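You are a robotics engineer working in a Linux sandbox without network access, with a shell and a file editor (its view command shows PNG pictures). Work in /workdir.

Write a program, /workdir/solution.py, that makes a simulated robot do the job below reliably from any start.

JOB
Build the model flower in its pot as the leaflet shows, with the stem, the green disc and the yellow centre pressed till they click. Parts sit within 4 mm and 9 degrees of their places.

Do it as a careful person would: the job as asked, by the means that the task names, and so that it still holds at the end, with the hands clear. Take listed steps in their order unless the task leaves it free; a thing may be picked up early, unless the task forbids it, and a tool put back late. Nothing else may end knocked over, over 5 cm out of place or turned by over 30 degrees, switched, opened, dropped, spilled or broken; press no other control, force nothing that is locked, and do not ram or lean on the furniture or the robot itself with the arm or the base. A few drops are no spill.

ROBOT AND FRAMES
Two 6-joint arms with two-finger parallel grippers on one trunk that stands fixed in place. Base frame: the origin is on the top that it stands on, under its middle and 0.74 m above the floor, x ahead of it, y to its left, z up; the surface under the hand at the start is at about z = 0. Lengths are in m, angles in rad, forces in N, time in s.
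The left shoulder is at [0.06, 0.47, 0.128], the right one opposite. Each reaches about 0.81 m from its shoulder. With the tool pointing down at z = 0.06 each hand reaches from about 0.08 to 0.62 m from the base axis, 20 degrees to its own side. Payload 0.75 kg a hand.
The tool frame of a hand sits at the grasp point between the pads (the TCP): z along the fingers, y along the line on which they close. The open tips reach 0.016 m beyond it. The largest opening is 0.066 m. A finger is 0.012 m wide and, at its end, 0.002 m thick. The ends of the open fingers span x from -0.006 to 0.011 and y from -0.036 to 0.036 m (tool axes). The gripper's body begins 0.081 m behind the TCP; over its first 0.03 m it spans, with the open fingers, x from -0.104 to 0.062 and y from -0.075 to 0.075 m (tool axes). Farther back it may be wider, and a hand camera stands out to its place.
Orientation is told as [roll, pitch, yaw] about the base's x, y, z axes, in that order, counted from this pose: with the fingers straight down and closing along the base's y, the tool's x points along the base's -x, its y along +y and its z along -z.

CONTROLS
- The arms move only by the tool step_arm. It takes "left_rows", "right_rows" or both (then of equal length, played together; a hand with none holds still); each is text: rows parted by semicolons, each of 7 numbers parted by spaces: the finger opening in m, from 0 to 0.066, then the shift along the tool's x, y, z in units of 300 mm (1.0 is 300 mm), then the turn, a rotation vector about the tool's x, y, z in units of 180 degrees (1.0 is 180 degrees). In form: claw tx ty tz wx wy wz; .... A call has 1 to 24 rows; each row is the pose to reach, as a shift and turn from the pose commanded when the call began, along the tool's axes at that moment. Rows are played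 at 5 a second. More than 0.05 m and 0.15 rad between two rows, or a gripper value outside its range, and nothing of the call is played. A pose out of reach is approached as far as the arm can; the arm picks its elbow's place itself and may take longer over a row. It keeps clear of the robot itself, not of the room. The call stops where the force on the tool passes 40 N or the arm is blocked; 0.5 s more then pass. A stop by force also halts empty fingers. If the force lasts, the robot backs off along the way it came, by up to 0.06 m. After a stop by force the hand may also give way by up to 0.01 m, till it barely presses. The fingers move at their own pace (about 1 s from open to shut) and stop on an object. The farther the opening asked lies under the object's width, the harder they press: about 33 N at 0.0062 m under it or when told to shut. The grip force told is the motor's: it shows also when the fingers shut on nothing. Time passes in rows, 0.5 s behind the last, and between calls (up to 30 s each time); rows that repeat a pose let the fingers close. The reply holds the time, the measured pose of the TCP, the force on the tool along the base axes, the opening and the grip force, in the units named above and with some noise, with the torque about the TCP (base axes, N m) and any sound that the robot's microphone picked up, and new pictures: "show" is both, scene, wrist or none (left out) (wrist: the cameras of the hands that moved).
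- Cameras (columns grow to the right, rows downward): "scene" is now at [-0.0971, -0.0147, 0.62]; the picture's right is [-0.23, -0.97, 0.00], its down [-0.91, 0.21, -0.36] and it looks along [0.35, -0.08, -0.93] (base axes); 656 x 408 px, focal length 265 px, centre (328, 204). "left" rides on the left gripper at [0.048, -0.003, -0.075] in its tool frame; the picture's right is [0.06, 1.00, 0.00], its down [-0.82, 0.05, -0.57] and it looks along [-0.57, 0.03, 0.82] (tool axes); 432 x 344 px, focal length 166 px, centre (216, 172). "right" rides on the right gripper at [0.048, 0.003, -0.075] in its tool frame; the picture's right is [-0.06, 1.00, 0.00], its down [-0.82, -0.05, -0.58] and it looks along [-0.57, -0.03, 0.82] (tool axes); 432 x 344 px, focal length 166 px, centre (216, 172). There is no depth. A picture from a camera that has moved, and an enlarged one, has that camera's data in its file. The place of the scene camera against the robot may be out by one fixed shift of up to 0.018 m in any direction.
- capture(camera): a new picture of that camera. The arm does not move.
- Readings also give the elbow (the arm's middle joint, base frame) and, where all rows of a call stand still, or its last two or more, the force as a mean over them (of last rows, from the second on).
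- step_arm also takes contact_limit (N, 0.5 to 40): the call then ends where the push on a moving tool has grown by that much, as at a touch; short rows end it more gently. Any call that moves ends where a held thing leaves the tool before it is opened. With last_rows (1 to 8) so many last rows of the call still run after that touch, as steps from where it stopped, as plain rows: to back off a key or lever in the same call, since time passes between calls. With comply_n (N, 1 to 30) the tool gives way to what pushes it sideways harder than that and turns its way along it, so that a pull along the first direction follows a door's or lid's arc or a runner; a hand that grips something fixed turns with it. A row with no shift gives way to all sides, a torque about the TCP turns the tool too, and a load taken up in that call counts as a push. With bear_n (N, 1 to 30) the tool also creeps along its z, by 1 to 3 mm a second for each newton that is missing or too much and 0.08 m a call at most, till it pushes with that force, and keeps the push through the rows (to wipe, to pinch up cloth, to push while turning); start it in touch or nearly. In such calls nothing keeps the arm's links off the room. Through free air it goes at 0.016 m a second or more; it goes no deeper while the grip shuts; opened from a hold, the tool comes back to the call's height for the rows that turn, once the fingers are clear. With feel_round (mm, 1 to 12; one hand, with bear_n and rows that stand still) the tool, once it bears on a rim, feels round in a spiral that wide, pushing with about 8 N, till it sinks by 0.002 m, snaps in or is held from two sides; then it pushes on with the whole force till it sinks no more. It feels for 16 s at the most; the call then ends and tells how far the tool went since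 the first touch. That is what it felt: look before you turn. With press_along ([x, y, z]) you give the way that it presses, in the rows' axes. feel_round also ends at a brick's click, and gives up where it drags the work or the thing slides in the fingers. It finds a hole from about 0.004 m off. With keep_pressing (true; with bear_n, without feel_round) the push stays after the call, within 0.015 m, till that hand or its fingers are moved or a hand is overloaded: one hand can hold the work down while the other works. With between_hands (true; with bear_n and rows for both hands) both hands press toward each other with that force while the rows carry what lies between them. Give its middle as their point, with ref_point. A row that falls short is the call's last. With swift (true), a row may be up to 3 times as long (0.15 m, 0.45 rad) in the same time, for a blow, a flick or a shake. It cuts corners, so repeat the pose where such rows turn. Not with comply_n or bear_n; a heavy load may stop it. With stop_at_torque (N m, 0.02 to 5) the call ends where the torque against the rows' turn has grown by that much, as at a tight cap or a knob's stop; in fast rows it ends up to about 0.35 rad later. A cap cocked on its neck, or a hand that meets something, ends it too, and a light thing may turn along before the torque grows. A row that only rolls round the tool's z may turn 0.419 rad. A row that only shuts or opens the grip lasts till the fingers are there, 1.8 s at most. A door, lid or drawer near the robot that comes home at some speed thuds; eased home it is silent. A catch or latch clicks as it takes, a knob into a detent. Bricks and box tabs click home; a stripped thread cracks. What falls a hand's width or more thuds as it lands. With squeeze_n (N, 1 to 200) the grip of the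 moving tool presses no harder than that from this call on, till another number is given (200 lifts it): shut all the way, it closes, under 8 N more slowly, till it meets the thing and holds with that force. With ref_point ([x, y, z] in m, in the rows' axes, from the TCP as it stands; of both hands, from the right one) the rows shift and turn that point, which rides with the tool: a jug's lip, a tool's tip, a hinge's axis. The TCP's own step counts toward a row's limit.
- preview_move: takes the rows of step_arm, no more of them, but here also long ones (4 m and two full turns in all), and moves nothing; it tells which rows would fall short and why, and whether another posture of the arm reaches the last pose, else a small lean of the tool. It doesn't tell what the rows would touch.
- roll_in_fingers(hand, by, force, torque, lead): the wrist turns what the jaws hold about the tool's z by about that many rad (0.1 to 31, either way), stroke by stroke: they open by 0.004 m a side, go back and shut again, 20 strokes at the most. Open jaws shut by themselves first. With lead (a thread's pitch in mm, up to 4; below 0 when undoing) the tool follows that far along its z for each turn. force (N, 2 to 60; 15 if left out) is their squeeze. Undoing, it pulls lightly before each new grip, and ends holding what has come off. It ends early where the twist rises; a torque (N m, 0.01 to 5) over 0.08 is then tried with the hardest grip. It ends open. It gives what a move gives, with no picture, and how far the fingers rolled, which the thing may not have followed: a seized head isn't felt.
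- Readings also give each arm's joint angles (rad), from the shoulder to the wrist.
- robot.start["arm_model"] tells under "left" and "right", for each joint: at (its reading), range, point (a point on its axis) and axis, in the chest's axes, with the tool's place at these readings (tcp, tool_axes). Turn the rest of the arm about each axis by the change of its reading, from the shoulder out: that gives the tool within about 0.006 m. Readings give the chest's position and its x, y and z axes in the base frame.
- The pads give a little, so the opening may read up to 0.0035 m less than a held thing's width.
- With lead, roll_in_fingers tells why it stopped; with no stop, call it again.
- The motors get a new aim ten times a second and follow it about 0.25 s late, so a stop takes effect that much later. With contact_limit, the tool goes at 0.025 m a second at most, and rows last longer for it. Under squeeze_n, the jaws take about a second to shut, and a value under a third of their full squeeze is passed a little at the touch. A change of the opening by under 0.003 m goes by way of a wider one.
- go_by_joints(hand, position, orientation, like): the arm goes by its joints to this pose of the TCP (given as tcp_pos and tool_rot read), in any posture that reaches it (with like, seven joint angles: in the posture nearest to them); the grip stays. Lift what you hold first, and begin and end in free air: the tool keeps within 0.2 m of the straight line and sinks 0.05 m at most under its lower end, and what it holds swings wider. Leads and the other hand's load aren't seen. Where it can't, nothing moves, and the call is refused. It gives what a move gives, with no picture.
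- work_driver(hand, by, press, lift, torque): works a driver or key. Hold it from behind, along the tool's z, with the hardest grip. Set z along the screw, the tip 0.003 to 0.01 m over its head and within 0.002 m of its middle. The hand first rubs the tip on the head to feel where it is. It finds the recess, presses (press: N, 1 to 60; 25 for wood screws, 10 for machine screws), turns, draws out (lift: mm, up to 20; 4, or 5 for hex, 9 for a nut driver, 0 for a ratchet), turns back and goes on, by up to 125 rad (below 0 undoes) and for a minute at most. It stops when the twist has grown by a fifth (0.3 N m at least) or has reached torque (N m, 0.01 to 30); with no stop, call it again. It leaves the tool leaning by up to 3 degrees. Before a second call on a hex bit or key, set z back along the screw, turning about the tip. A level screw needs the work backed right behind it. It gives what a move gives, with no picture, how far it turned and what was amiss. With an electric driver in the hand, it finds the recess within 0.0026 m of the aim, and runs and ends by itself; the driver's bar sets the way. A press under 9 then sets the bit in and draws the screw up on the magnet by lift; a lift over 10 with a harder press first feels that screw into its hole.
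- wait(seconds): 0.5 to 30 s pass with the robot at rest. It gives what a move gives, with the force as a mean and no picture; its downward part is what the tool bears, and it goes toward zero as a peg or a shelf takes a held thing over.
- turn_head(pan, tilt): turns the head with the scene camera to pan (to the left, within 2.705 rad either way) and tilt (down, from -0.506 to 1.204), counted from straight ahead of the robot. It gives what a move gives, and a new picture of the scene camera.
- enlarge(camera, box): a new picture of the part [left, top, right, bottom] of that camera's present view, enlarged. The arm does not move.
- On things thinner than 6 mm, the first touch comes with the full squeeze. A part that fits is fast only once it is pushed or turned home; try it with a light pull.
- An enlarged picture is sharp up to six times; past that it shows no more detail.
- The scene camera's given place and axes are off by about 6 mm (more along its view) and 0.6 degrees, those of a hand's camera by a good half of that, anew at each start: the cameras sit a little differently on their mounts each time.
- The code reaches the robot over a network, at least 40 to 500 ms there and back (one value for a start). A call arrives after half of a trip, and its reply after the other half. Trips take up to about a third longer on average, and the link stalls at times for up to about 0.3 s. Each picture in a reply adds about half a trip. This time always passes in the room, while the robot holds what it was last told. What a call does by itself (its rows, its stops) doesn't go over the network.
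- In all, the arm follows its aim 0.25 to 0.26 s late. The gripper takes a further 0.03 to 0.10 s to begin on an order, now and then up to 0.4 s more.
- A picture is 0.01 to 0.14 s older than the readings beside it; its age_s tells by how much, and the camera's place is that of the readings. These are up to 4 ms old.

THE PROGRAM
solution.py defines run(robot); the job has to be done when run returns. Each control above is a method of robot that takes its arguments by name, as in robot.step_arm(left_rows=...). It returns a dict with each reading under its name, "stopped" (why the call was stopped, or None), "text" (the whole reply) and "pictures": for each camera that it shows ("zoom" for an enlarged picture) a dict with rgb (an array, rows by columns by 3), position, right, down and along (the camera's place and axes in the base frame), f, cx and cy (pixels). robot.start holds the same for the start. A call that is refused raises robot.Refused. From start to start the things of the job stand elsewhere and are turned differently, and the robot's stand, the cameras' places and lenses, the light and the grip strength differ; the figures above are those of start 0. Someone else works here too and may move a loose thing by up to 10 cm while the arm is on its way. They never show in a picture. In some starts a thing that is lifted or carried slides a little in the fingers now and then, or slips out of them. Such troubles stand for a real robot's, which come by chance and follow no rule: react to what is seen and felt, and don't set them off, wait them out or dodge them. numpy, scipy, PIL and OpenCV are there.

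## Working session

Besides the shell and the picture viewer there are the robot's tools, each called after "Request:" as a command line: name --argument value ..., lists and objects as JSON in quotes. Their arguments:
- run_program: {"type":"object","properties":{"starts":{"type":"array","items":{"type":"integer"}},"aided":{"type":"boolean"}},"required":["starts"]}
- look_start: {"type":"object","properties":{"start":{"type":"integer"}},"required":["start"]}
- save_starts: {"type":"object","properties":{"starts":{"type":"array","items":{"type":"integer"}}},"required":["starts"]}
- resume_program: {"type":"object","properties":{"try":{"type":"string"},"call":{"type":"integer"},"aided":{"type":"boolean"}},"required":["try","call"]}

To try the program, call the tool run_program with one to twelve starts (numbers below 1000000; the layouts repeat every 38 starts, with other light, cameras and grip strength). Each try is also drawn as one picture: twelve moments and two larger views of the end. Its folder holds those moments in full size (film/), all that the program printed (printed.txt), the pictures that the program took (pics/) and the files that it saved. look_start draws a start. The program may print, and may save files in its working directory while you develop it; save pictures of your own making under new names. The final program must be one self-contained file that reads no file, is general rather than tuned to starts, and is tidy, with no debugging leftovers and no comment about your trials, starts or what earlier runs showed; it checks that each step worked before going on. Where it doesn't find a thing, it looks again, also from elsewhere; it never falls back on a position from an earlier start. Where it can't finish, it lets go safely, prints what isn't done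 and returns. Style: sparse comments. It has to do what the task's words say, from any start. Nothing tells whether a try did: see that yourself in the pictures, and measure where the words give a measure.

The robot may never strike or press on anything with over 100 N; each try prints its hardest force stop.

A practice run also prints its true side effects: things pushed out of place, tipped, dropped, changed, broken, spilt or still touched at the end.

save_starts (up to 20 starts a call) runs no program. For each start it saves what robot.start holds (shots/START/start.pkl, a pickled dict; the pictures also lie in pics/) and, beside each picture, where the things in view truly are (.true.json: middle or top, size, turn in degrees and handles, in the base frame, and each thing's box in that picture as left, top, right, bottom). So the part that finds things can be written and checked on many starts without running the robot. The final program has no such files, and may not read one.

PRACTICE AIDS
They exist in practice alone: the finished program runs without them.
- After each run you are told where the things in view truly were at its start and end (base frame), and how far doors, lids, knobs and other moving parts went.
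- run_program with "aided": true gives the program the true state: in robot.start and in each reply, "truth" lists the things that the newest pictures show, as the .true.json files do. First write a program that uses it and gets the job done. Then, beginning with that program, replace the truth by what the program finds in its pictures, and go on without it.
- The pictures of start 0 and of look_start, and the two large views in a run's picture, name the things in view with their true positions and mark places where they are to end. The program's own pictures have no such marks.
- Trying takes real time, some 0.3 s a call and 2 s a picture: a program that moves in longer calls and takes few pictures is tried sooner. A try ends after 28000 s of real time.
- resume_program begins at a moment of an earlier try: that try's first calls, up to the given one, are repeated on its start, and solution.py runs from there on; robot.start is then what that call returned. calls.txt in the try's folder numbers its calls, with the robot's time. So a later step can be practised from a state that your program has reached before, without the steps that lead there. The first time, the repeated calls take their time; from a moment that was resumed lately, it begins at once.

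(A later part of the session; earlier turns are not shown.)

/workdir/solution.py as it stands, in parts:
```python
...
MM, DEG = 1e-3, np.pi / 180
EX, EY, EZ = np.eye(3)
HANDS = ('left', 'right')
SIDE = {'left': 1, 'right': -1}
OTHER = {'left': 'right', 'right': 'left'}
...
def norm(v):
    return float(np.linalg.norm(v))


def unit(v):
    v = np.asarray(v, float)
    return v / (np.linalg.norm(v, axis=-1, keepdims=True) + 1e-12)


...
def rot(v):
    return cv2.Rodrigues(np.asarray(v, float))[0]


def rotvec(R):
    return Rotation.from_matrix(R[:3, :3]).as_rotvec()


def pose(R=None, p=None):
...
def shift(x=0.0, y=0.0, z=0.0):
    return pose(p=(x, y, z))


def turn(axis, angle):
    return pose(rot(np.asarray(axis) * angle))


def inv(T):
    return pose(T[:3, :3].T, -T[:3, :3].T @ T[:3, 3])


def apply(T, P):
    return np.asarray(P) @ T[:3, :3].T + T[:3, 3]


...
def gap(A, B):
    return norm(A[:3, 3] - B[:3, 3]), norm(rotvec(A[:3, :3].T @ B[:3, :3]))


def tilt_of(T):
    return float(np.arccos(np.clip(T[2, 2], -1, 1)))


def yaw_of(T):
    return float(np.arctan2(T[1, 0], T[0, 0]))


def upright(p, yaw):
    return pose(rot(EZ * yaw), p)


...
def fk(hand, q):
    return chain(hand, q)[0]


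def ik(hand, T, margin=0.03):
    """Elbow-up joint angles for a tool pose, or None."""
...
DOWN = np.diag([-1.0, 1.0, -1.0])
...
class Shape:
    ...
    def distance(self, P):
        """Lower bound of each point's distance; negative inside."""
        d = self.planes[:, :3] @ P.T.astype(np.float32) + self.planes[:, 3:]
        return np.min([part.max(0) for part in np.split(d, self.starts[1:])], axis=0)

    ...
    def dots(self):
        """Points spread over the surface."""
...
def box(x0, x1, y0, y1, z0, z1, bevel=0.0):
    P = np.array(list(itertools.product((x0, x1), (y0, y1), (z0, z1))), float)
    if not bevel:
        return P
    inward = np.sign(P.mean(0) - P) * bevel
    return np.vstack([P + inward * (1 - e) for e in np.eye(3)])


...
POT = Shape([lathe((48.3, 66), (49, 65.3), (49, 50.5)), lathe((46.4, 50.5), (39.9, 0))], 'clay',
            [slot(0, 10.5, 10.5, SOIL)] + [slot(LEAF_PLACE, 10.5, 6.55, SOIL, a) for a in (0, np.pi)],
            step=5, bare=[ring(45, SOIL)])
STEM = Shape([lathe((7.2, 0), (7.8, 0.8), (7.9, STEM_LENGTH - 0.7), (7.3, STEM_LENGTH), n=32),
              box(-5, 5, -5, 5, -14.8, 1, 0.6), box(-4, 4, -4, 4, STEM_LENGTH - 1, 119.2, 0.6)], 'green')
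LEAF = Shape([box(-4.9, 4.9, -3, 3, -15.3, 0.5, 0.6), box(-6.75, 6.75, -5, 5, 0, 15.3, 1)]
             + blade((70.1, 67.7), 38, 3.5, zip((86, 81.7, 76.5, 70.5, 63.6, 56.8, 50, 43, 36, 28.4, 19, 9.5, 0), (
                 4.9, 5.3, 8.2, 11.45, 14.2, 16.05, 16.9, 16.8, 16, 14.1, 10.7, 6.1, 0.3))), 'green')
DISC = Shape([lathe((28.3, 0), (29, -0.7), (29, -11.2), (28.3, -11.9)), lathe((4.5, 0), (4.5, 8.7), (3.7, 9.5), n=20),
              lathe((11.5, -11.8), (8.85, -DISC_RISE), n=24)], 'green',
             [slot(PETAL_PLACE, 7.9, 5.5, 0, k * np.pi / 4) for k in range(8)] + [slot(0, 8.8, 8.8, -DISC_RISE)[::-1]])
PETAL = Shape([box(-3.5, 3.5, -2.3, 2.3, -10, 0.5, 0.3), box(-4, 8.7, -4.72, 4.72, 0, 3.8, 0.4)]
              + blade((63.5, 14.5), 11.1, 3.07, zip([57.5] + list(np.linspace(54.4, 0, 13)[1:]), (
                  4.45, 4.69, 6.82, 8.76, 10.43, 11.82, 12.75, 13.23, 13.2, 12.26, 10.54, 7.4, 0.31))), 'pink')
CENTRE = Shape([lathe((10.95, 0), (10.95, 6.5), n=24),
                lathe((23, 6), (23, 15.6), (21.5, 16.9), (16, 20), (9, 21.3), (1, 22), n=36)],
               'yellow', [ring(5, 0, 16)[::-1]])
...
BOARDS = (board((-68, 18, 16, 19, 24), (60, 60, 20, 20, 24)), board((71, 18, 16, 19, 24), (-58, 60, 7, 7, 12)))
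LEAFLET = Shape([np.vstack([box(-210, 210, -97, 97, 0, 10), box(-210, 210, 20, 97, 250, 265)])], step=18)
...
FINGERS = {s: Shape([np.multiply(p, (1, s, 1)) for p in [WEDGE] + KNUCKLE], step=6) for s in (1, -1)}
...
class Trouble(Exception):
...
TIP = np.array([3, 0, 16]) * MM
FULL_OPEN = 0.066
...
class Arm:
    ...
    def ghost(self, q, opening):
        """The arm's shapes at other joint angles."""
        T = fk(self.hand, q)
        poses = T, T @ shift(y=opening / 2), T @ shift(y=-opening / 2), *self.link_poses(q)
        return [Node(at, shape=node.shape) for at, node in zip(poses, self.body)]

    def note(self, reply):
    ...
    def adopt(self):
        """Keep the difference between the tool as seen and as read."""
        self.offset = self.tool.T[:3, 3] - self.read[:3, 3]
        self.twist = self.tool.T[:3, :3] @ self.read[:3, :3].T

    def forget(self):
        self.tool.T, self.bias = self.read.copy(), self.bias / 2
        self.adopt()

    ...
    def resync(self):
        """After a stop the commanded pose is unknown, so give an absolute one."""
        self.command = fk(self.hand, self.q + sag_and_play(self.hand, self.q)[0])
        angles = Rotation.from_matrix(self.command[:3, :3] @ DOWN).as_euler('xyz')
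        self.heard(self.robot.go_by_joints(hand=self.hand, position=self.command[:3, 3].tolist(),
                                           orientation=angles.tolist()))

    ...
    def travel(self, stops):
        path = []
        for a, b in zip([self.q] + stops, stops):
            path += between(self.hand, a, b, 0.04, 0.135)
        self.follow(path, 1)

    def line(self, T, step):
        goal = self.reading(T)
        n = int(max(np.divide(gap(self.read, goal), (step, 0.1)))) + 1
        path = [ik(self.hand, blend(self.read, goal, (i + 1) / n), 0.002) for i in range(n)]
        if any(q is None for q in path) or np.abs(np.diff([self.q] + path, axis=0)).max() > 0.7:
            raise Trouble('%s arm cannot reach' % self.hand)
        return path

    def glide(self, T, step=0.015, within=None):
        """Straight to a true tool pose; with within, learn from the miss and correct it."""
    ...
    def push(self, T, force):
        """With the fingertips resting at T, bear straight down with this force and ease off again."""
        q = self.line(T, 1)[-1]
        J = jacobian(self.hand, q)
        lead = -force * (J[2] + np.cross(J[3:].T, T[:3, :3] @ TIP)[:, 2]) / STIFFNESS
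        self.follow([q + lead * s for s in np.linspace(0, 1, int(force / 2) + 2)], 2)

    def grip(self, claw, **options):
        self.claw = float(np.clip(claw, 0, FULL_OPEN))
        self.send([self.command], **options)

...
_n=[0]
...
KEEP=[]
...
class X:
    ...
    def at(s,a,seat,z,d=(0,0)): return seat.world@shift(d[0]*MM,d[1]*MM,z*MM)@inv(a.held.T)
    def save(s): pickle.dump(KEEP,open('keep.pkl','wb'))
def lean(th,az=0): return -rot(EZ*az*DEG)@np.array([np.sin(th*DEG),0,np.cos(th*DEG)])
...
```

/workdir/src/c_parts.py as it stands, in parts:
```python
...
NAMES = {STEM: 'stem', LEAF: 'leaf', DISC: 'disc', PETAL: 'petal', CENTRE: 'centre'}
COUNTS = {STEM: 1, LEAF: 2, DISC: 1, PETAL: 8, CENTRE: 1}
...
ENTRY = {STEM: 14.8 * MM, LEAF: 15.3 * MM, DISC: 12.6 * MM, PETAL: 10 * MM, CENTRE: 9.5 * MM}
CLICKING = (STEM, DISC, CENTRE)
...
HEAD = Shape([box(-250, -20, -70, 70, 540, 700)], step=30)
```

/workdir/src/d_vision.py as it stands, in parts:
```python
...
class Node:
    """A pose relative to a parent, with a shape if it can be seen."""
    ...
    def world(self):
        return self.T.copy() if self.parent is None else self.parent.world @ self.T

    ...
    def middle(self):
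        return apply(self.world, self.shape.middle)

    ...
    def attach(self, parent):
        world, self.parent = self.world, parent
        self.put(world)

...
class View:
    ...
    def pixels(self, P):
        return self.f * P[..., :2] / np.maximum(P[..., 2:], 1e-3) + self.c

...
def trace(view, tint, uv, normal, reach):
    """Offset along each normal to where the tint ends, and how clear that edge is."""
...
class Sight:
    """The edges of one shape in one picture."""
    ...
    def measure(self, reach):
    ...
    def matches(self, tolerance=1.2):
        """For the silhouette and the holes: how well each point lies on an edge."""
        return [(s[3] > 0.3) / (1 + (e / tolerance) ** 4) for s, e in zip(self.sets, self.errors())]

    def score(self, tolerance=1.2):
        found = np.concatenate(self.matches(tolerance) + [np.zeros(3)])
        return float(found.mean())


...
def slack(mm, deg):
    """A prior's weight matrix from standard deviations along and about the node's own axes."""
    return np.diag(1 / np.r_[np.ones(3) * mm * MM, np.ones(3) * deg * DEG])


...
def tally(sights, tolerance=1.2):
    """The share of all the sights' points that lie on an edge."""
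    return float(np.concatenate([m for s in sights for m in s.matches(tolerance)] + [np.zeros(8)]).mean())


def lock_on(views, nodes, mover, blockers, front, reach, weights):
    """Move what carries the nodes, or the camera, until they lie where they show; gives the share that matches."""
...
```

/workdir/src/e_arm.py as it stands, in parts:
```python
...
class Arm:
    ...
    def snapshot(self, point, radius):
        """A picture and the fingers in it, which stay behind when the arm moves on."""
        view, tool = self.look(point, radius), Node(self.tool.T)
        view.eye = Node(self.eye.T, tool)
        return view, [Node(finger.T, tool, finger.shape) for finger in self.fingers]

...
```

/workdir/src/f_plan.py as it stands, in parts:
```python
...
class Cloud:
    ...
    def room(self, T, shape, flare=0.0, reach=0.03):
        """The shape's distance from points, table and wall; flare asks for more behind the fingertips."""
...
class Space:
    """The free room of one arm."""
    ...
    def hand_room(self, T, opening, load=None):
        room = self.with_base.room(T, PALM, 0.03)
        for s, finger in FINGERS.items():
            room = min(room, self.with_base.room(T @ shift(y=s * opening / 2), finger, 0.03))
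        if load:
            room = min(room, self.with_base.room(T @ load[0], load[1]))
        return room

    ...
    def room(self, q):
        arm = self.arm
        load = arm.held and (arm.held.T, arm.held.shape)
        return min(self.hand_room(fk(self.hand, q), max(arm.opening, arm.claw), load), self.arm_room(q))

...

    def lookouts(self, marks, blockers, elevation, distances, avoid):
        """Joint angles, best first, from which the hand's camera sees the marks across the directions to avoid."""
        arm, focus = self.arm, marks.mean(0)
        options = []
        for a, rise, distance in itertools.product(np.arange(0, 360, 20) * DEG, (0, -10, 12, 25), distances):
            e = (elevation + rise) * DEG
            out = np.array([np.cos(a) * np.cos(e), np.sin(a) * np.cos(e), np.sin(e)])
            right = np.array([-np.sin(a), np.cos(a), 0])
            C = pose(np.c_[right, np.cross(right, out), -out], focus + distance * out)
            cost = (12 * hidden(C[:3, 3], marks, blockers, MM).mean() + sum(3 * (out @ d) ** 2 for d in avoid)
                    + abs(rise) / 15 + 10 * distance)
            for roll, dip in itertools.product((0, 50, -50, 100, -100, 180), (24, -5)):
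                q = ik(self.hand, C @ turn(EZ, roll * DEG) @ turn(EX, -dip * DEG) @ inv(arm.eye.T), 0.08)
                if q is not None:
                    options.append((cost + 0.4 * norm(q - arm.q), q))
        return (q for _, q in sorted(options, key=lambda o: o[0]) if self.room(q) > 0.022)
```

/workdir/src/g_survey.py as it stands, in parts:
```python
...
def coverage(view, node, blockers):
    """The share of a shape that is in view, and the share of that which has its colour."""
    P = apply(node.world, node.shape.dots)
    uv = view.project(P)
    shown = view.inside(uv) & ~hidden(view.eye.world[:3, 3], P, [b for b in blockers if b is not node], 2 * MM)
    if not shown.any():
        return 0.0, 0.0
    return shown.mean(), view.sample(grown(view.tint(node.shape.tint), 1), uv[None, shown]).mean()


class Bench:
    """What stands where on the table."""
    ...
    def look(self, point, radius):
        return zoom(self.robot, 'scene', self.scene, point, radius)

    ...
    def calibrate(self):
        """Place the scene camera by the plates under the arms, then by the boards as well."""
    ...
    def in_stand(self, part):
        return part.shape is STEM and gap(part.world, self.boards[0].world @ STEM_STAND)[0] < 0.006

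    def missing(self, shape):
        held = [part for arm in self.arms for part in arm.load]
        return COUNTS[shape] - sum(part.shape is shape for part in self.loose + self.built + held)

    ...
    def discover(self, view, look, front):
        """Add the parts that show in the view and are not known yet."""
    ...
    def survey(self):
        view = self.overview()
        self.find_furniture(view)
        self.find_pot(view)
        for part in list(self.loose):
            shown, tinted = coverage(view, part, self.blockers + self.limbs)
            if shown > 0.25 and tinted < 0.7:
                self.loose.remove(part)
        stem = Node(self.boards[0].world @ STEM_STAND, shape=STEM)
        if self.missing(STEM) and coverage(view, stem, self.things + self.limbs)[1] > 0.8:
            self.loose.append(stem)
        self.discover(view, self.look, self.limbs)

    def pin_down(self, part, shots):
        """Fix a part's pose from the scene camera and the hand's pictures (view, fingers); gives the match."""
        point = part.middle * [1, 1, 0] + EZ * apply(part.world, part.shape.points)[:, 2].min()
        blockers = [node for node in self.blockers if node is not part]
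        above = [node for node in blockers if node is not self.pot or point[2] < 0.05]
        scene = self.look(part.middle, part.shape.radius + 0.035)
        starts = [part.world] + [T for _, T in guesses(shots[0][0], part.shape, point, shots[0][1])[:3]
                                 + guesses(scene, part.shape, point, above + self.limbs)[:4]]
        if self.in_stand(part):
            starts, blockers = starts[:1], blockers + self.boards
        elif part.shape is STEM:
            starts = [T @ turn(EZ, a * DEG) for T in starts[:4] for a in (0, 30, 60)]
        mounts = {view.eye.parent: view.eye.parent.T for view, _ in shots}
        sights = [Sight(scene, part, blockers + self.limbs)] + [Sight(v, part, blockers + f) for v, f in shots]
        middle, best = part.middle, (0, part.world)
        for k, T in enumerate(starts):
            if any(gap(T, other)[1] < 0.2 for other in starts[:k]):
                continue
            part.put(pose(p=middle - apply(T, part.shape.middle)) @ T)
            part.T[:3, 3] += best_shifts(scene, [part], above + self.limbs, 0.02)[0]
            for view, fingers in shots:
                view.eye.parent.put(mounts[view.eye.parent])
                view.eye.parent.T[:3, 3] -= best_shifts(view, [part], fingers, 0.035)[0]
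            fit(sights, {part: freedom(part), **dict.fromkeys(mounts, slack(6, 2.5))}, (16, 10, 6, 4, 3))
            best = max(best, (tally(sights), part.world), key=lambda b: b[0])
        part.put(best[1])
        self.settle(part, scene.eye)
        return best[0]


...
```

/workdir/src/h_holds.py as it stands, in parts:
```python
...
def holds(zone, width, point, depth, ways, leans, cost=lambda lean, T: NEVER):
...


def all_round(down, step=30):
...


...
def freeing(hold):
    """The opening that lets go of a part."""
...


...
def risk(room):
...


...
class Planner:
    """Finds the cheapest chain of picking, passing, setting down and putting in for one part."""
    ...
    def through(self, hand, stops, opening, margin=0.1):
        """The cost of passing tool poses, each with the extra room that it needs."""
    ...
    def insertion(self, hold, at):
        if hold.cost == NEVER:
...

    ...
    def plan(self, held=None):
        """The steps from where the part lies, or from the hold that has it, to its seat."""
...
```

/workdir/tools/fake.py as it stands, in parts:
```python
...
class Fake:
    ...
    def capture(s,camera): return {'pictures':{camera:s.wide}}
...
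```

```bash
cd /workdir && cat > src/i_job.py <<'E'


# ---------------------------------------------------------------- the job

# Height of the mouth above the seat, and the elevation from which the other hand watches it.
MOUTH = {STEM: (0, 28), LEAF: (0, 28), DISC: (-0.023, 5), PETAL: (0, 28), CENTRE: (0.004, 10)}


class Job:
    def __init__(self, robot):
        self.rng = np.random.default_rng(0)
        self.arms = {hand: Arm(robot, hand, self.heard) for hand in HANDS}
        self.bench = Bench(robot, list(self.arms.values()))
        self.clicks, self.doubts, self.step, self.proud = 0, [], None, None

    def heard(self, reply):
        self.clicks += any(line.startswith('heard') and ('snap' in line or 'click' in line)
                           for line in reply['text'].splitlines())
        for arm in self.arms.values():
            arm.note(reply)

    def other(self, arm):
        return self.arms[OTHER[arm.hand]]

    def space(self, arm, more=()):
        other = self.other(arm)
        return Space(arm, self.bench.things + other.body + other.base + other.load + [Node(shape=HEAD), *more])

    def sights(self, views, nodes):
        return [Sight(view, node, self.bench.blockers + self.bench.limbs) for view in views for node in nodes]

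    # ------------------------------------------------------------ moving

    def go(self, arm, T):
        q = ik(arm.hand, T, 0.02)
        if q is None:
            raise Trouble('%s arm cannot reach' % arm.hand)
        arm.forget()
        arm.travel(self.space(arm).route(q, self.rng))

    def park(self, arm):
        T = pose(DOWN, (0.28, 0.52 * SIDE[arm.hand], 0.28))
        if max(gap(arm.read, T)) > 0.05:
            self.go(arm, T)

    def post(self, arm, marks, blockers, elevation, distances, avoid, ghosts=()):
        """Bring the hand's camera to where it sees the marks."""
        options = self.space(arm, ghosts).lookouts(marks, blockers, elevation, distances, avoid, self.whim)
        for q in itertools.islice(options, 4):
            try:
                route = self.space(arm).route(q, self.rng)
            except Trouble:
                continue
            arm.forget()
            return arm.travel(route)
        raise Trouble('no place for the %s hand to look from' % arm.hand)

    def whim(self):
        return self.rng.uniform(0, min(len(self.doubts), 2))

    # ------------------------------------------------------------ looking

    def take_stock(self):
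        for arm in sorted(self.arms.values(), key=lambda arm: -SIDE[arm.hand] * arm.read[1, 3]):
            self.park(arm)
        self.bench.survey()
        if self.proud not in self.bench.built:
            self.proud = None

    def search(self, shape):
        """Look with the hands' cameras where the scene camera may have missed a part."""
        bench = self.bench
        x, y, _ = bench.pot.middle
        places = [(x + 0.09, y), (x, y), (0.55, 0.3), (0.55, -0.3), (0.3, 0.3), (0.3, -0.3), (0.02, 0.2), (0.02, -0.2)]
        for (x, y), arm in itertools.product(places, self.arms.values()):
            if y * SIDE[arm.hand] < -0.15:
                continue
            try:
                self.post(arm, box(-20, 20, -20, 20, 10, 30) * MM + (x, y, 0), bench.blockers, 50, (0.24, 0.3), [EX])
            except Trouble:
                continue
            view = arm.overview()
            lock_on([view], [bench.pot] + bench.boards + bench.built + bench.loose, arm.tool,
                    bench.blockers + arm.fingers, arm.fingers, 0.04, slack(6, 3))
            bench.discover(view, arm.look, arm.fingers)
            self.park(arm)
            if any(part.shape is shape for part in bench.loose):
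                return
        raise Trouble('cannot find a %s' % NAMES[shape])

    def inspect(self, part):
        """Look at a loose part from two sides to learn just how it lies."""
        bench, shots = self.bench, []
        avoid = [unit(bench.scene.eye.world[:3, 3] - part.middle)]
        if part.shape in (PETAL, LEAF):
            avoid.append(unit(part.world[:3, 0] * [1, 1, 0]))
        marks = apply(part.world, part.shape.dots[::len(part.shape.dots) // 20]) + EZ * 0.003
        for arm in sorted(self.arms.values(), key=lambda arm: -SIDE[arm.hand] * part.middle[1]):
            while len(shots) < 2:
                try:
                    self.post(arm, marks, [node for node in bench.blockers if node is not part], 45, (0.16, 0.2), avoid)
                except Trouble:
                    self.park(arm)
                    break
                shots.append(arm.snapshot(part.middle, part.shape.radius + 0.04))
                avoid.append(unit(arm.eye.world[:3, 3] - part.middle))
        if not shots or bench.pin_down(part, shots) < 0.42:
            bench.loose.remove(part)
            raise Trouble('the %s is not where it was' % NAMES[part.shape])

    def aim(self, arm, part, first=False):
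        """Learn where the tool is against the part that it approaches."""
        view = arm.look(part.middle, part.shape.radius + (0.03 if first else 0.01))
        sights = self.sights([view], [part])
        if first:
            lock_on([view], [part], arm.tool, sights[0].blockers, arm.fingers, 0.03, slack(7, 4))
        fit(sights, {arm.tool: slack(4, 2), part: slack(0.7, 1)})
        arm.adopt()
        if tally(sights) < 0.4:
            raise Trouble('the %s is not where it was' % NAMES[part.shape])

    def check_load(self, arm):
        """See how the part sits in the fingers."""
        part = arm.held
        if arm.opening < 0.8 * MM:
            raise Trouble('the %s slipped out' % NAMES[part.shape])
        sights = self.sights([arm.look(part.middle, part.shape.radius + 0.015)], [part])
        before, best = part.T, (0.4, part.T)
        for angle in (0, 12, -12, 28, -28, 50, -50):
            part.T = pose(p=TIP) @ turn(EY, angle * DEG) @ pose(p=-TIP) @ before
            fit(sights, {part: slack(3, 5)}, (24, 14, 8, 5, 3))
            best = max(best, (tally(sights) - abs(angle) / 400, part.T), key=lambda b: b[0])
            if best[0] > 0.65:
                break
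        part.T = best[1]

    def views_of(self, arm, part, point, radius):
        return [self.other(arm).look(point, radius), self.bench.look(point, radius),
                arm.look(part.middle, max(part.shape.radius + 0.005, 0.045))]

    def landmarks(self, shape):
        wanted = {STEM: (), LEAF: (STEM,), DISC: (STEM,), PETAL: (STEM, DISC), CENTRE: (STEM, DISC, PETAL)}[shape]
        return [node for node in self.bench.built[::-1] if node.shape in wanted] + [self.bench.pot]

    def adjust(self, views, part, seat, free):
        """Fit the part, what it goes into and the hands to all the pictures at once."""
        pot = self.bench.pot
        own, marks = self.sights(views, [part]), self.sights(views, self.landmarks(part.shape))
        free = {seat.parent: slack(0.3, [0.3, 0.3, 1]), pot: slack([1.5, 1.5, 0.7], [0.3, 0.3, 1]), **free,
                **{arm.tool: slack(3, 1.2) for arm in self.arms.values()}}
        fit(own + marks, free, (16, 10, 6, 4, 3), {pot: upright(pot.T[:3, 3] * [1, 1, 0], yaw_of(pot.T))})
        for arm in self.arms.values():
            arm.adopt()
        return min(tally(own), tally(own[:2]) + 0.1, tally(marks) + 0.1)

    def watch(self, arm, seat, first=False):
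        """Where the held part is against its seat, from the other hand's, the scene and its own camera."""
        part, other, bench = arm.held, self.other(arm), self.bench
        point = seat.world[:3, 3] + EZ * (MOUTH[part.shape][0] + (0.025 if first else 0.01))
        views = self.views_of(arm, part, point, 0.1 if first else 0.06)
        if first:
            blockers = bench.blockers + bench.limbs
            lock_on(views[:1], bench.built[::-1] + [bench.pot], other.tool, blockers,
                    other.fingers + arm.fingers + [part], 0.04, slack(10, 3))
            alike = [node for node in bench.built + bench.loose if node.shape.tint == part.shape.tint]
            lock_on(views[:2], [part], arm.tool, blockers, arm.fingers + alike, 0.022, slack(6, 3))
        if self.adjust(views, part, seat, {part: slack(2, 3)}) < 0.45:
            if first:
                raise Trouble('cannot see the %s over its place' % NAMES[part.shape])
            self.check_load(arm)
            return self.watch(arm, seat, True)
        return inv(seat.world) @ part.world

    def sits(self, arm, part, seat):
        """Whether a part that was let go is down in its seat; raises if it is not even in."""
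        part.T = seat.T @ shift(z=1.5 * MM)
        match = self.adjust(self.views_of(arm, part, part.middle, 0.08), part, seat, {part: slack(3, 5)})
        D = inv(seat.world) @ part.world
        if match < 0.4 or norm(D[:2, 3]) > 5 * MM or D[2, 3] > ENTRY[part.shape] - 2 * MM:
            self.bench.built.remove(part)
            raise Trouble('the %s did not stay in' % NAMES[part.shape])
        return D[2, 3] < 2.2 * MM and tilt_of(D) < 8.5 * DEG

    # ------------------------------------------------------------ handling

    def take(self, arm, part, hold, opening):
        def at(back):
            return part.world @ hold.T @ shift(z=-back)

        arm.claw = opening
        self.go(arm, at(STANDOFF))
        self.aim(arm, part, True)
        arm.way_out = -0.04 * at(0)[:3, 2]
        for back, step, close in ((0.02, 0.012, 2 * MM), (0, 0.005, 1.2 * MM)):
            for _ in range(2):
                arm.glide(at(back), step, 0.7 * close)
                self.aim(arm, part)
                if gap(arm.tool.T, at(back))[0] < close:
                    break
        arm.grip(0)
        if not max(hold.width - 4.5 * MM, 0.8 * MM) < arm.opening < hold.width + 4 * MM:
            arm.grip(opening)
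            raise Trouble('the %s hand missed the %s' % (arm.hand, NAMES[part.shape]))
        arm.way_out = None

    def pick(self, part, step):
        arm = self.arms[step.hold.hand]
        self.park(self.other(arm))
        self.take(arm, part, step.hold, step.where)
        self.bench.loose.remove(part)
        part.attach(arm.tool)
        arm.held, arm.hold, arm.way_out = part, step.hold, EZ * LIFT
        arm.glide(shift(z=LIFT) @ arm.tool.T, 0.005)
        arm.way_out = None
        self.check_load(arm)

    def let_go(self, arm, parent=None):
        part, arm.way_out = arm.held, -0.04 * arm.tool.T[:3, 2]
        arm.glide(arm.tool.T)
        part.attach(parent)
        arm.held = None
        arm.grip(max(freeing(arm.hold), arm.opening + 0.004))
        self.back_off(arm)

    def back_off(self, arm):
        way, arm.way_out = arm.way_out, None
        if way is not None:
            arm.glide(pose(p=way) @ arm.tool.T, 0.006)

    def hand_over(self, giver, step):
        taker, part = self.other(giver), giver.held
        self.park(taker)
        self.go(giver, step.where @ inv(part.T))
        self.check_load(giver)
        self.take(taker, part, step.hold, min(step.hold.width + 0.015, FULL_OPEN))
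        taker.held, taker.hold = part, step.hold
        self.let_go(giver, taker.tool)
        self.check_load(taker)
        self.park(giver)

    def set_down(self, arm, where):
        part = arm.held
        self.park(self.other(arm))
        self.go(arm, shift(z=0.04) @ where @ inv(part.T))
        self.check_load(arm)
        arm.way_out = EZ * LIFT
        arm.glide(where @ inv(part.T), 0.005)
        self.bench.loose.append(part)
        self.let_go(arm)

    def find_socket(self, arm):
        """Show the disc's underside to the scene camera to learn how its square socket lies."""
        disc, eye, space, options = arm.held, self.bench.scene.eye.world[:3, 3], self.space(arm), []
        for _ in range(3000):
            p = self.rng.uniform((0.1, -0.05, 0.28), (0.3, 0.25, 0.45)) * [1, SIDE[arm.hand], 1]
            off = self.rng.uniform(-0.6, 0.6, 3) * [1, 1, 0]
            R = Rotation.align_vectors([p - eye], [EZ])[0].as_matrix() @ rot(off) @ rot(EZ * self.rng.uniform(0, 7))
            q = ik(arm.hand, pose(R, p) @ inv(disc.T), 0.1)
            if q is not None:
                options.append((2 * norm(off) + 0.3 * norm(q - arm.q) + 5 * p[2], q))
        for _, q in sorted(options, key=lambda option: option[0]):
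            if space.room(q) > 0.025:
                self.go(arm, fk(arm.hand, q))
                break
        view = self.bench.look(disc.middle, 0.06)
        lock_on([view], [disc], arm.tool, arm.fingers, [], 0.025, slack(8, 4))
        sights, before, scores = self.sights([view], [disc]), disc.T, []
        for angle in (0, np.pi / 4):
            disc.T = before @ turn(EZ, angle)
            fit(sights, {disc: slack(2, 4)}, (6, 4, 3))
            scores.append(sum(m.mean() for m in sights[0].matches()[1:]))
        disc.T = before @ turn(EZ, np.pi / 4 * np.argmax(scores))
        if abs(scores[0] - scores[1]) < 0.15:
            raise Trouble("cannot make out the disc's socket")

    def insert(self, arm, seat):
        part, entry = arm.held, ENTRY[arm.held.shape]
        mouth, elevation = MOUTH[part.shape]

        def at(height, aside=(0, 0)):
            return seat.world @ shift(*aside, height) @ inv(part.T)

        self.park(self.other(arm))
        self.go(arm, at(entry + HOVER))
        joints = [ik(arm.hand, T, 0) for T in (at(entry + 3 * MM), at(0), at(0) @ shift(z=-0.04))]
        ghosts = [arm.ghost(q, freeing(arm.hold)) for q in joints + [arm.q] if q is not None]
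        self.post(self.other(arm), apply(seat.world, box(-4, 4, -4, 4, 2, 8) * MM + EZ * mouth),
                  ghosts[0] + [n for n in self.bench.built if n.shape in (LEAF, PETAL) or part.shape is LEAF],
                  elevation, (0.19, 0.25), [unit(self.bench.scene.eye.world[:3, 3] - seat.world[:3, 3])], sum(ghosts, []))
        self.check_load(arm)
        self.watch(arm, seat, True)
        arm.way_out, misses = EZ * (entry + 0.015), 0
        for attempt in range(10):
            aside = self.rng.normal(0, 0.5 * MM, 2) * (misses > 1)
            arm.glide(at(entry + 3 * MM, aside), 0.005, MM)
            D = self.watch(arm, seat)
            off = norm(apply(D, EZ * part.shape.low[2])[:2] - aside)
            if max(off / MM, norm(rotvec(D)) / DEG / 3) > 1.1 + 0.15 * attempt:
                continue
            arm.glide(at(entry - 7 * MM, aside), 0.001)
            if self.watch(arm, seat)[2, 3] < entry - 2.8 * MM:
                return self.send_home(arm, seat)
            misses += 1
            if misses > 4:
                break
        raise Trouble('the %s would not go in' % NAMES[part.shape])

    def send_home(self, arm, seat):
        part, space, clicks = arm.held, self.space(arm), self.clicks
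        for height in np.arange(0, ENTRY[part.shape] - 5 * MM, MM):
            T = seat.world @ shift(z=height) @ inv(part.T)
            if space.hand_room(T, arm.opening) > -2 * MM:
                break
        arm.glide(T, 0.002)
        if part.shape in CLICKING and self.clicks == clicks:
            arm.push(T, 9)
        self.bench.built.append(part)
        self.proud = part if part.shape in CLICKING and self.clicks == clicks else None
        self.let_go(arm, seat.parent)
        if not self.sits(arm, part, seat) and part.shape not in CLICKING:
            self.proud = part
        for _ in range(2):
            if self.proud:
                self.press(part, [arm])

    def press(self, part, arms):
        """Push a part home with the closed fingertips."""
        top = {STEM: (0, 0, 119.2), LEAF: (-2.5, 0, 15.3), DISC: (0, 0, 9.5), PETAL: (-1, 0, 3.8), CENTRE: (0, 0, 22)}
        planner, options = Planner(self.bench, part, {}, [], self.rng), []
        for hold in holds('top', 0, top[part.shape], 0.5, all_round(-EZ), (5, 20, 35)):
            T = part.world @ hold.T
            if self.arms[hold.hand] in arms:
                own = min(part.shape.distance(apply(hold.T, finger.dots)).min() for finger in FINGERS.values())
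                cost = planner.through(hold.hand, [(T, -2)], 0) + planner.through(hold.hand, [(shift(z=0.03) @ T, 3)], 0.04)
                options.append((cost + risk(own + 2 * MM) + 3 * hold.T[2, 2] + self.whim(), hold))
        cost, hold = min(options, key=lambda option: option[0])
        if cost == NEVER:
            raise Trouble('cannot get at the %s to press it' % NAMES[part.shape])
        arm, clicks = self.arms[hold.hand], self.clicks
        arm.claw = 0.04
        self.go(arm, shift(z=0.03) @ part.world @ hold.T)
        self.aim(arm, part, True)
        arm.grip(0.001)
        arm.way_out, T = EZ * 0.03, part.world @ hold.T
        for force in (6, 11, 16) if part.shape in CLICKING else (5,):
            if self.clicks == clicks:
                arm.glide(shift(z=4 * MM) @ T, 0.005, MM)
                arm.push(T, force)
        self.back_off(arm)
        if self.clicks > clicks or part.shape not in CLICKING:
            self.proud = None

    # ------------------------------------------------------------ deciding

    def choose(self, shape):
        """The next part, and its seats priced so that the other parts keep those that suit them."""
        bench = self.bench
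        if not any(part.shape is shape for part in bench.loose):
            self.search(shape)
        parts, seats = [part for part in bench.loose if part.shape is shape], bench.seats(shape)
        if COUNTS[shape] == 1:
            return parts[0], None
        ways = [hold for hold in HOLDS[shape] if hold.cost < NEVER]
        planners = [Planner(bench, part, {}, [], self.rng) for part in parts]
        picks = np.array([[planner.pick(hold, planner.part.world)[0] for hold in ways] for planner in planners])
        puts = np.array([[planners[0].insertion(hold, seat.world) for seat in seats] for hold in ways])
        costs = np.minimum((picks[:, :, None] + puts).min(1), 8)
        row, column = min(zip(*linear_sum_assignment(costs)), key=lambda pair: costs[pair] + self.whim())
        return parts[row], seats[column]

    def next_step(self, part, wanted, held=None):
        seats = {seat: 2.0 * bool(wanted and gap(seat.T, wanted.T)[0] > MM) for seat in self.bench.seats(part.shape)}
        self.step = Planner(self.bench, part, seats, self.doubts, self.rng).plan(held)[0]
        return self.step

    def advance(self, shape):
        """Bring one part of this shape to its seat, or to a better place on the table."""
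        wanted = None
        if not any(arm.held for arm in self.arms.values()):
            part, wanted = self.choose(shape)
            self.inspect(part)
            self.pick(part, self.next_step(part, wanted))
        while arm := next((arm for arm in self.arms.values() if arm.held), None):
            if arm.held.shape is DISC and arm.hold.cost < NEVER:
                self.find_socket(arm)
            step = self.next_step(arm.held, wanted, dataclasses.replace(arm.hold, T=inv(arm.held.T)))
            if step.kind == 'pass':
                self.hand_over(arm, step)
            elif step.kind == 'rest':
                self.set_down(arm, step.where)
            else:
                self.insert(arm, step.where)

    def lay_aside(self, arm):
        """Put down whatever the hand holds, however it hangs."""
        part, planner = arm.held, Planner(self.bench, arm.held, {}, [], self.rng)
        for spot in planner.spots:
            T = pose(rot(EZ * yaw_of(spot)) @ DOWN, apply(spot, part.shape.middle))
            T[2, 3] += 8 * MM - min(apply(T @ part.T, part.shape.points)[:, 2].min(), apply(T, TIP)[2])
            if planner.through(arm.hand, [(T, 0), (shift(z=0.04) @ T, 15)], freeing(arm.hold)) < 2:
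                return self.set_down(arm, T @ part.T)
        raise Trouble('no room to put the %s down' % NAMES[part.shape])

    def recover(self, give_up):
        for arm in self.arms.values():
            if arm.held:
                arm.grip(0)
                if arm.opening < 0.8 * MM:
                    arm.held = None
            self.back_off(arm)
        for arm in self.arms.values():
            if arm.held and give_up:
                self.lay_aside(arm)

    def undone(self):
        built = [part.shape for part in self.bench.built if part is not self.proud]
        return [shape for shape, count in COUNTS.items() for _ in range(count - built.count(shape))]

    def build(self):
        for arm in self.arms.values():
            arm.resync()
            self.park(arm)
            arm.calibrate()
        self.bench.calibrate()
        fewest, rounds, failures = len(self.undone()), 0, 0
        while rounds < 16:
            rounds, self.step = rounds + 1, None
            try:
                self.recover(failures % 3 == 2)
                self.take_stock()
                if not self.undone():
                    return
                if self.proud:
                    self.press(self.proud, self.bench.arms)
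                else:
                    self.advance(self.undone()[0])
                failures = 0
            except (Trouble, self.bench.robot.Refused) as trouble:
                print('Setback: %s.' % trouble)
                failures += 1
                self.doubts += [self.step] if self.step else []
            if len(self.undone()) < fewest:
                fewest, rounds, self.doubts = len(self.undone()), 0, []

    def withdraw(self):
        self.recover(True)
        for arm in self.arms.values():
            self.park(arm)


def run(robot):
    job = Job(robot)
    for stage in (job.build, job.withdraw):
        try:
            stage()
        except (Trouble, robot.Refused) as trouble:
            print('Stopped: %s.' % trouble)
    undone = ', '.join(NAMES[shape] for shape in job.undone())
    print('Not done: %s.' % undone if undone else 'The flower is built.')
E
python - <<'E'
s=open('src/f_plan.py').read()
s=s.replace("distances, avoid):","distances, avoid, whim):").replace("+ abs(rise) / 15 + 10 * distance)","+ abs(rise) / 15 + 10 * distance + whim())")
open('src/f_plan.py','w').write(s)
s=open('src/d_vision.py').read()
s=s.replace("if b is not node]\n        self.sets","if b is not node and b is not view.eye.parent]\n        self.sets")
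open('src/d_vision.py','w').write(s)
s=open('src/i_job.py').read()
s=s.replace("""        options = self.space(arm, ghosts).lookouts(""","""        arm.claw = FULL_OPEN
        options = self.space(arm, ghosts).lookouts(""")
open('src/i_job.py','w').write(s)
s=open('src/g_survey.py').read()
s=s.replace("""        for part in list(self.loose):
            shown, tinted = coverage(view, part, self.blockers + self.limbs)
            if shown > 0.25 and tinted < 0.7:
                self.loose.remove(part)
""","""        for parts, enough in ((self.loose, 0.8), (self.built, 0.5)):
            seen = [coverage(view, part, self.things + self.limbs if self.in_stand(part) else self.blockers + self.limbs)
                    for part in parts]
            parts[:] = [part for part, (shown, tinted) in zip(parts, seen) if shown < 0.25 or tinted > enough]
""")
open('src/g_survey.py','w').write(s)
E
cat > exp/trace.py <<'E'

import pickle, time, re, traceback
np.set_printoptions(precision=3,suppress=True,linewidth=170)
LOG=[];KEEP=[];_n=[0];NOW=[0];LAST=[[]];TR=[None]
def log(*a): LOG.append('%5.0f '%NOW[0]+' '.join(map(str,a)))
def ps(T): return '%s %s'%((T[:3,3]*1e3).round(1),Rotation.from_matrix(T[:3,:3]).as_euler('xyz',degrees=True).round(1))
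def draw(view,sights,text=''):
    im=np.clip(view.rgb,0,255).astype('u1')
    for si in sights:
        if si.view is not view: continue
        for (P,n,e,c),m in zip(si.sets,si.matches()):
            uv=view.pixels(apply(view.seen(si.node),P))
            for a,b in zip(np.clip(uv,-9,3000),m):
                cv2.circle(im,tuple(np.round(a*16).astype(int).tolist()),9,(0,60,255) if b>0.5 else (255,0,0),-1,cv2.LINE_AA,4)
    cv2.putText(im,text,(3,14),0,0.45,(0,0,0),3);cv2.putText(im,text,(3,14),0,0.45,(255,255,0),1)
    return im
def dump(text,S=None):
    S=S or LAST[0];_n[0]+=1;A=[];sc=[]
    for s in S: s.measure(3)
    for v in {id(s.view):s.view for s in S}.values():
        own=[s for s in S if s.view is v];t='%.2f'%own[0].score()+('/%.2f'%tally(own[1:]) if own[1:] else '');sc.append(t)
        im=draw(v,S,'%d %s %s'%(_n[0],text,t));im=im[max(im.shape[0]-344,0)//2:,max(im.shape[1]-432,0)//2:][:344,:432];A.append(np.pad(im,((0,344-im.shape[0]),(0,432-im.shape[1]),(0,0))))
    if A: cv2.imwrite('o%03d.jpg'%_n[0],np.hstack(A)[...,::-1],[1,85])
    return '#%d %s %s'%(_n[0],text,' '.join(sc))
_fit=fit
def fit(sights,*a,**k): LAST[0]=sights;return _fit(sights,*a,**k)
def after(cls,name,f,pre=None):
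    g=getattr(cls,name)
    def w(*a,**k):
        r=None
        if pre: log(pre(*a))
        try: r=g(*a,**k);return r
        finally:
            if f:
                try: log(f(r,*a))
                except Exception: log(traceback.format_exc()[-300:])
    setattr(cls,name,w)
def er(a): return 'e%s%s'%((a.offset*1e3).round().astype(int),(rotvec(a.twist)/DEG).round().astype(int))
def hs(h): return '%s:%s/%.0f:%.0f%s'%(h.hand[0],h.zone,h.width*1e3,np.arctan2(-h.T[0,2],-h.T[2,2])/DEG if h.zone in('root','blade') else np.arccos(-h.T[2,2])/DEG,'+' if h.T[1,1]>0 else '-')
_heard=Job.heard
def heard(s,r):
    NOW[0]=r['t'];_heard(s,r)
    ex=[l for l in r['text'].split('\n') if not re.match(r'(t:|left_|right_|chest|head |truth|left joints|right joints)',l)]
    if ex: log('   >>',' | '.join(ex)[:200])
Job.heard=heard
HOLD=[None]
def _pt(j,a,p,h,o): HOLD[0]=h;return 'take %s %s open %.0f'%(NAMES[p.shape],hs(h),o*1e3)
after(Job,'take',lambda r,j,a,*_:'  gripped %.1f'%(a.opening*1e3),_pt)
after(Job,'aim',lambda r,j,a,p,*_:'  %s %s %s'%(dump('aim'),ps(inv(p.world@HOLD[0].T)@a.tool.T),er(a)))
after(Job,'check_load',lambda r,j,a:'  %s %s op %.1f'%(dump('load'),ps(inv(a.hold.T)@inv(a.held.T)),a.opening*1e3))
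after(Job,'watch',lambda r,j,a,s,*_:'  %s %s tip%s %s %s'%(dump('watch'),ps(inv(s.world)@a.held.world),(apply(inv(s.world)@a.held.world,EZ*a.held.shape.low[2])[:2]*1e3).round(1),er(a),er(j.other(a))))
after(Job,'sits',lambda r,j,a,p,s:'  %s %s %s'%(dump('sits'),ps(inv(s.world)@p.world),r))
after(Job,'find_socket',lambda r,j,a:dump('socket'))
after(Job,'press',None,lambda j,p,a:'PRESS '+NAMES[p.shape])
after(Job,'search',None,lambda j,s:'SEARCH '+NAMES[s])
after(Job,'lay_aside',None,lambda j,a:'ASIDE')
after(Bench,'pin_down',lambda r,b,p,s:'%s %s %s %.2f'%(dump('pin'),NAMES[p.shape],ps(p.world),r))
after(Planner,'plan',lambda r,p,*_:'plan '+(' '.join(s.kind+' '+hs(s.hold) for s in r) if r else 'NONE'))
_ov=Bench.overview
def overview(b): b.last=_ov(b);return b.last
Bench.overview=overview
def _sv(r,b):
    S=[Sight(b.last,n,b.blockers+b.limbs) for n in b.things if n.shape.tint];_n[0]+=1
    for s in S: s.measure(3)
    cv2.imwrite('o%03d.jpg'%_n[0],draw(b.last,S)[...,::-1],[1,88])
    KEEP.append((_n[0],[(k,ALLS.index(n.shape),n.world) for k,L in (('f',[b.pot,b.leaflet]+b.boards),('b',b.built),('l',b.loose)) for n in L]))
    return '#%d survey built %d loose %d missing %s pot %s'%(_n[0],len(b.built),len(b.loose),[b.missing(s) for s in COUNTS],ps(b.pot.T))
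ALLS=[POT,LEAFLET,*BOARDS,*COUNTS]
after(Bench,'survey',_sv)
_print=print
def print(*a): log('!!',*a)
_run=run
def run(robot):
    t=time.time()
    try: _run(robot)
    except Exception: log('CRASH',traceback.format_exc()[-900:])
    log('real %.0f cpu %.0f'%(time.time()-t,time.process_time()))
    r=robot.capture(camera='scene')
    if 'truth' in r: log('truth',[(o['name'][6:10],o['centre'],o['yaw'],o['tilt']) for o in r['truth'] if 'yaw' in o and o['centre'][2]>.03])
    open('log.txt','w').write('\n'.join(LOG)+'\n');pickle.dump(KEEP,open('keep.pkl','wb'))
    _print([l for l in LOG if '!!' in l or 'CRASH' in l][-1][:300])
E
cat > mk.sh <<'E'
cat src/*.py exp/trace.py > solution.py && python -c "import solution"
E
sh mk.sh
```

```text
(no output)
```

Request:
run_program --starts '[7,6,5]' --aided true

```text
start 7: the program ran to its end; ended at 1968 s after 1146 calls; force stops 8, the hardest at 53 N; side effects: none; picture: runs/023_start7/film.png
truly, at the start (base frame, m): weighted flower pot middle [0.288, -0.042, 0.033], turned -107.0 degrees; model petal middle [0.361, 0.259, 0.009], turned -25.0 degrees; model petal middle [0.226, 0.263, 0.009], turned -4.0 degrees; model petal middle [0.282, 0.139, 0.009], turned 12.0 degrees; model petal middle [0.201, 0.069, 0.009], turned 7.0 degrees; model petal middle [0.411, -0.116, 0.003], turned 155.0 degrees; model petal middle [0.129, -0.19, 0.003], turned 34.0 degrees; model petal middle [0.362, -0.287, 0.009], turned 45.0 degrees; model petal middle [0.295, -0.378, 0.009], turned -39.0 degrees; model leaf middle [0.337, 0.368, 0.005], turned -177.0 degrees; model leaf middle [0.446, -0.505, 0.005], turned -69.0 degrees; model stem middle [0.35, 0.106, 0.075], turned -90.0 degrees; slotted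 blossom disc middle [0.422, -0.195, 0.025], turned -99.0 degrees; yellow flower centre middle [0.405, 0.174, 0.017], turned 64.0 degrees; stem parts board middle [0.29, 0.166, 0.012], turned -90.0 degrees; blossom parts board middle [0.33, -0.295, 0.012], turned -90.0 degrees
truly, at the end (base frame, m): weighted flower pot middle [0.288, -0.042, 0.033], turned -107.0 degrees; model petal middle [0.313, -0.087, 0.2], turned -62.0 degrees; model petal middle [0.239, -0.027, 0.2], turned 163.0 degrees; model petal middle [0.264, 0.004, 0.2], turned 118.0 degrees; model petal middle [0.304, 0.007, 0.2], turned 73.0 degrees; model petal middle [0.273, -0.091, 0.2], turned -107.0 degrees; model petal middle [0.334, -0.018, 0.2], turned 28.0 degrees; model petal middle [0.242, -0.066, 0.2], turned -152.0 degrees; model petal middle [0.338, -0.057, 0.2], turned -17.0 degrees; model leaf middle [0.307, 0.018, 0.091], turned 73.0 degrees; model leaf middle [0.27, -0.102, 0.091], turned -107.0 degrees; model stem middle [0.288, -0.042, 0.117], turned -108.0 degrees; slotted blossom disc middle [0.288, -0.042, 0.19], turned -107.0 degrees; yellow flower centre middle [0.288, -0.042, 0.211], turned -16.0 degrees; blossom parts board middle [0.332, -0.295, 0.012], turned -90.0 degrees; stem parts board middle [0.286, 0.168, 0.012], turned -90.0 degrees
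 1964 !! The flower is built.

start 6: the program ran to its end; ended at 1416 s after 1082 calls; force stops 2, the hardest at 40 N; side effects: none; picture: runs/023_start6/film.png
truly, at the start (base frame, m): weighted flower pot middle [0.252, 0.006, 0.033], turned -94.0 degrees; model petal middle [0.146, 0.143, 0.006], turned -124.0 degrees; model petal middle [0.101, 0.253, 0.011], turned 22.0 degrees; model petal middle [0.198, 0.231, 0.009], turned -63.0 degrees; model petal middle [0.263, 0.436, 0.003], turned -33.0 degrees; model petal middle [0.359, -0.232, 0.007], turned -81.0 degrees; model petal middle [0.313, -0.368, 0.003], turned -75.0 degrees; model petal middle [0.139, 0.003, 0.003], turned -34.0 degrees; model petal middle [0.089, -0.347, 0.003], turned 103.0 degrees; model leaf middle [0.315, 0.096, 0.005], turned -147.0 degrees; model leaf middle [0.058, -0.157, 0.008], turned 29.0 degrees; model stem middle [0.29, 0.215, 0.075], turned -90.0 degrees; slotted blossom disc middle [0.321, -0.115, 0.025], turned 105.0 degrees; yellow flower centre middle [0.3, 0.3, 0.017], turned -54.0 degrees; model flower leaflet middle [0.501, 0.067, 0.133], turned -90.0 degrees; blossom parts board middle [0.204, -0.19, 0.012], turned -92.0 degrees
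truly, at the end (base frame, m): weighted flower pot middle [0.241, 0.011, 0.033], turned -95.0 degrees; model petal middle [0.276, -0.071, 0.011], turned -122.0 degrees; model petal middle [0.125, 0.096, 0.003], turned 72.0 degrees; model petal middle [0.198, 0.231, 0.009], turned -63.0 degrees; model petal middle [0.314, -0.078, 0.013], turned -76.0 degrees; model petal middle [0.359, -0.232, 0.007], turned -81.0 degrees; model petal middle [0.34, -0.035, 0.003], turned 120.0 degrees; model petal middle [0.139, 0.003, 0.003], turned -34.0 degrees; model petal middle [0.089, -0.347, 0.003], turned 103.0 degrees; model leaf middle [0.236, -0.051, 0.091], turned -95.0 degrees; model leaf middle [0.247, 0.073, 0.091], turned 85.0 degrees; model stem middle [0.241, 0.011, 0.117], turned -94.0 degrees; slotted blossom disc middle [0.303, -0.027, 0.021], turned 57.0 degrees; yellow flower centre middle [0.3, 0.3, 0.017], turned -54.0 degrees; door lever middle [0.672, 0.811, 0.281], turned to -0.0 degrees (shut 0.0, open 40.0); blossom parts board middle [0.204, -0.19, 0.012], turned -92.0 degrees
truly, parts that move: door lever turns from 0 (shut) to 40 (open) degrees: -0 at the start, -0 to -0 on the way, -0 at the end
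 1416 !! Not done: disc, petal, petal, petal, petal, petal, petal, petal, petal, centre.

start 5: the program ran to its end; ended at 3026 s after 1747 calls; force stops 9, the hardest at 44 N; side effects: none; picture: runs/023_start5/film.png
truly, at the start (base frame, m): weighted flower pot middle [0.31, 0.04, 0.033], turned -93.0 degrees; model petal middle [0.226, 0.34, 0.014], turned 156.0 degrees; model petal middle [0.157, 0.19, 0.003], turned -28.0 degrees; model petal middle [0.334, 0.244, 0.009], turned -79.0 degrees; model petal middle [0.358, 0.143, 0.006], turned -78.0 degrees; model petal middle [0.317, -0.331, 0.003], turned -31.0 degrees; model petal middle [0.54, -0.307, 0.003], turned 101.0 degrees; model petal middle [0.213, -0.125, 0.013], turned -163.0 degrees; model petal middle [0.241, -0.047, 0.003], turned -170.0 degrees; model leaf middle [0.507, 0.23, 0.014], turned 58.0 degrees; model leaf middle [0.447, -0.009, 0.005], turned 91.0 degrees; model stem middle [0.385, 0.209, 0.075], turned -85.0 degrees; slotted blossom disc middle [0.427, -0.129, 0.025], turned 38.0 degrees; yellow flower centre middle [0.249, 0.458, 0.011], turned 142.0 degrees; blossom parts board middle [0.33, -0.195, 0.012], turned -90.0 degrees; stem parts board middle [0.32, 0.264, 0.012], turned -85.0 degrees
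truly, at the end (base frame, m): weighted flower pot middle [0.316, 0.044, 0.033], turned -84.0 degrees; model petal middle [0.499, 0.046, 0.013], turned -96.0 degrees; model petal middle [0.321, -0.008, 0.2], turned -85.0 degrees; model petal middle [0.276, 0.076, 0.2], turned 140.0 degrees; model petal middle [0.356, 0.011, 0.2], turned -40.0 degrees; model petal middle [0.283, 0.003, 0.2], turned -130.0 degrees; model petal middle [0.311, 0.095, 0.2], turned 95.0 degrees; model petal middle [0.348, 0.084, 0.2], turned 51.0 degrees; model petal middle [0.265, 0.038, 0.2], turned -175.0 degrees; model leaf middle [0.31, 0.106, 0.091], turned 96.0 degrees; model leaf middle [0.323, -0.019, 0.091], turned -84.0 degrees; model stem middle [0.316, 0.044, 0.117], turned 98.0 degrees; slotted blossom disc middle [0.316, 0.044, 0.19], turned 95.0 degrees; yellow flower centre middle [0.249, 0.458, 0.011], turned 142.0 degrees; stem parts board middle [0.31, 0.227, 0.012], turned -81.0 degrees; blossom parts board middle [0.329, -0.194, 0.012], turned -90.0 degrees
 3025 !! Not done: petal, centre.
```

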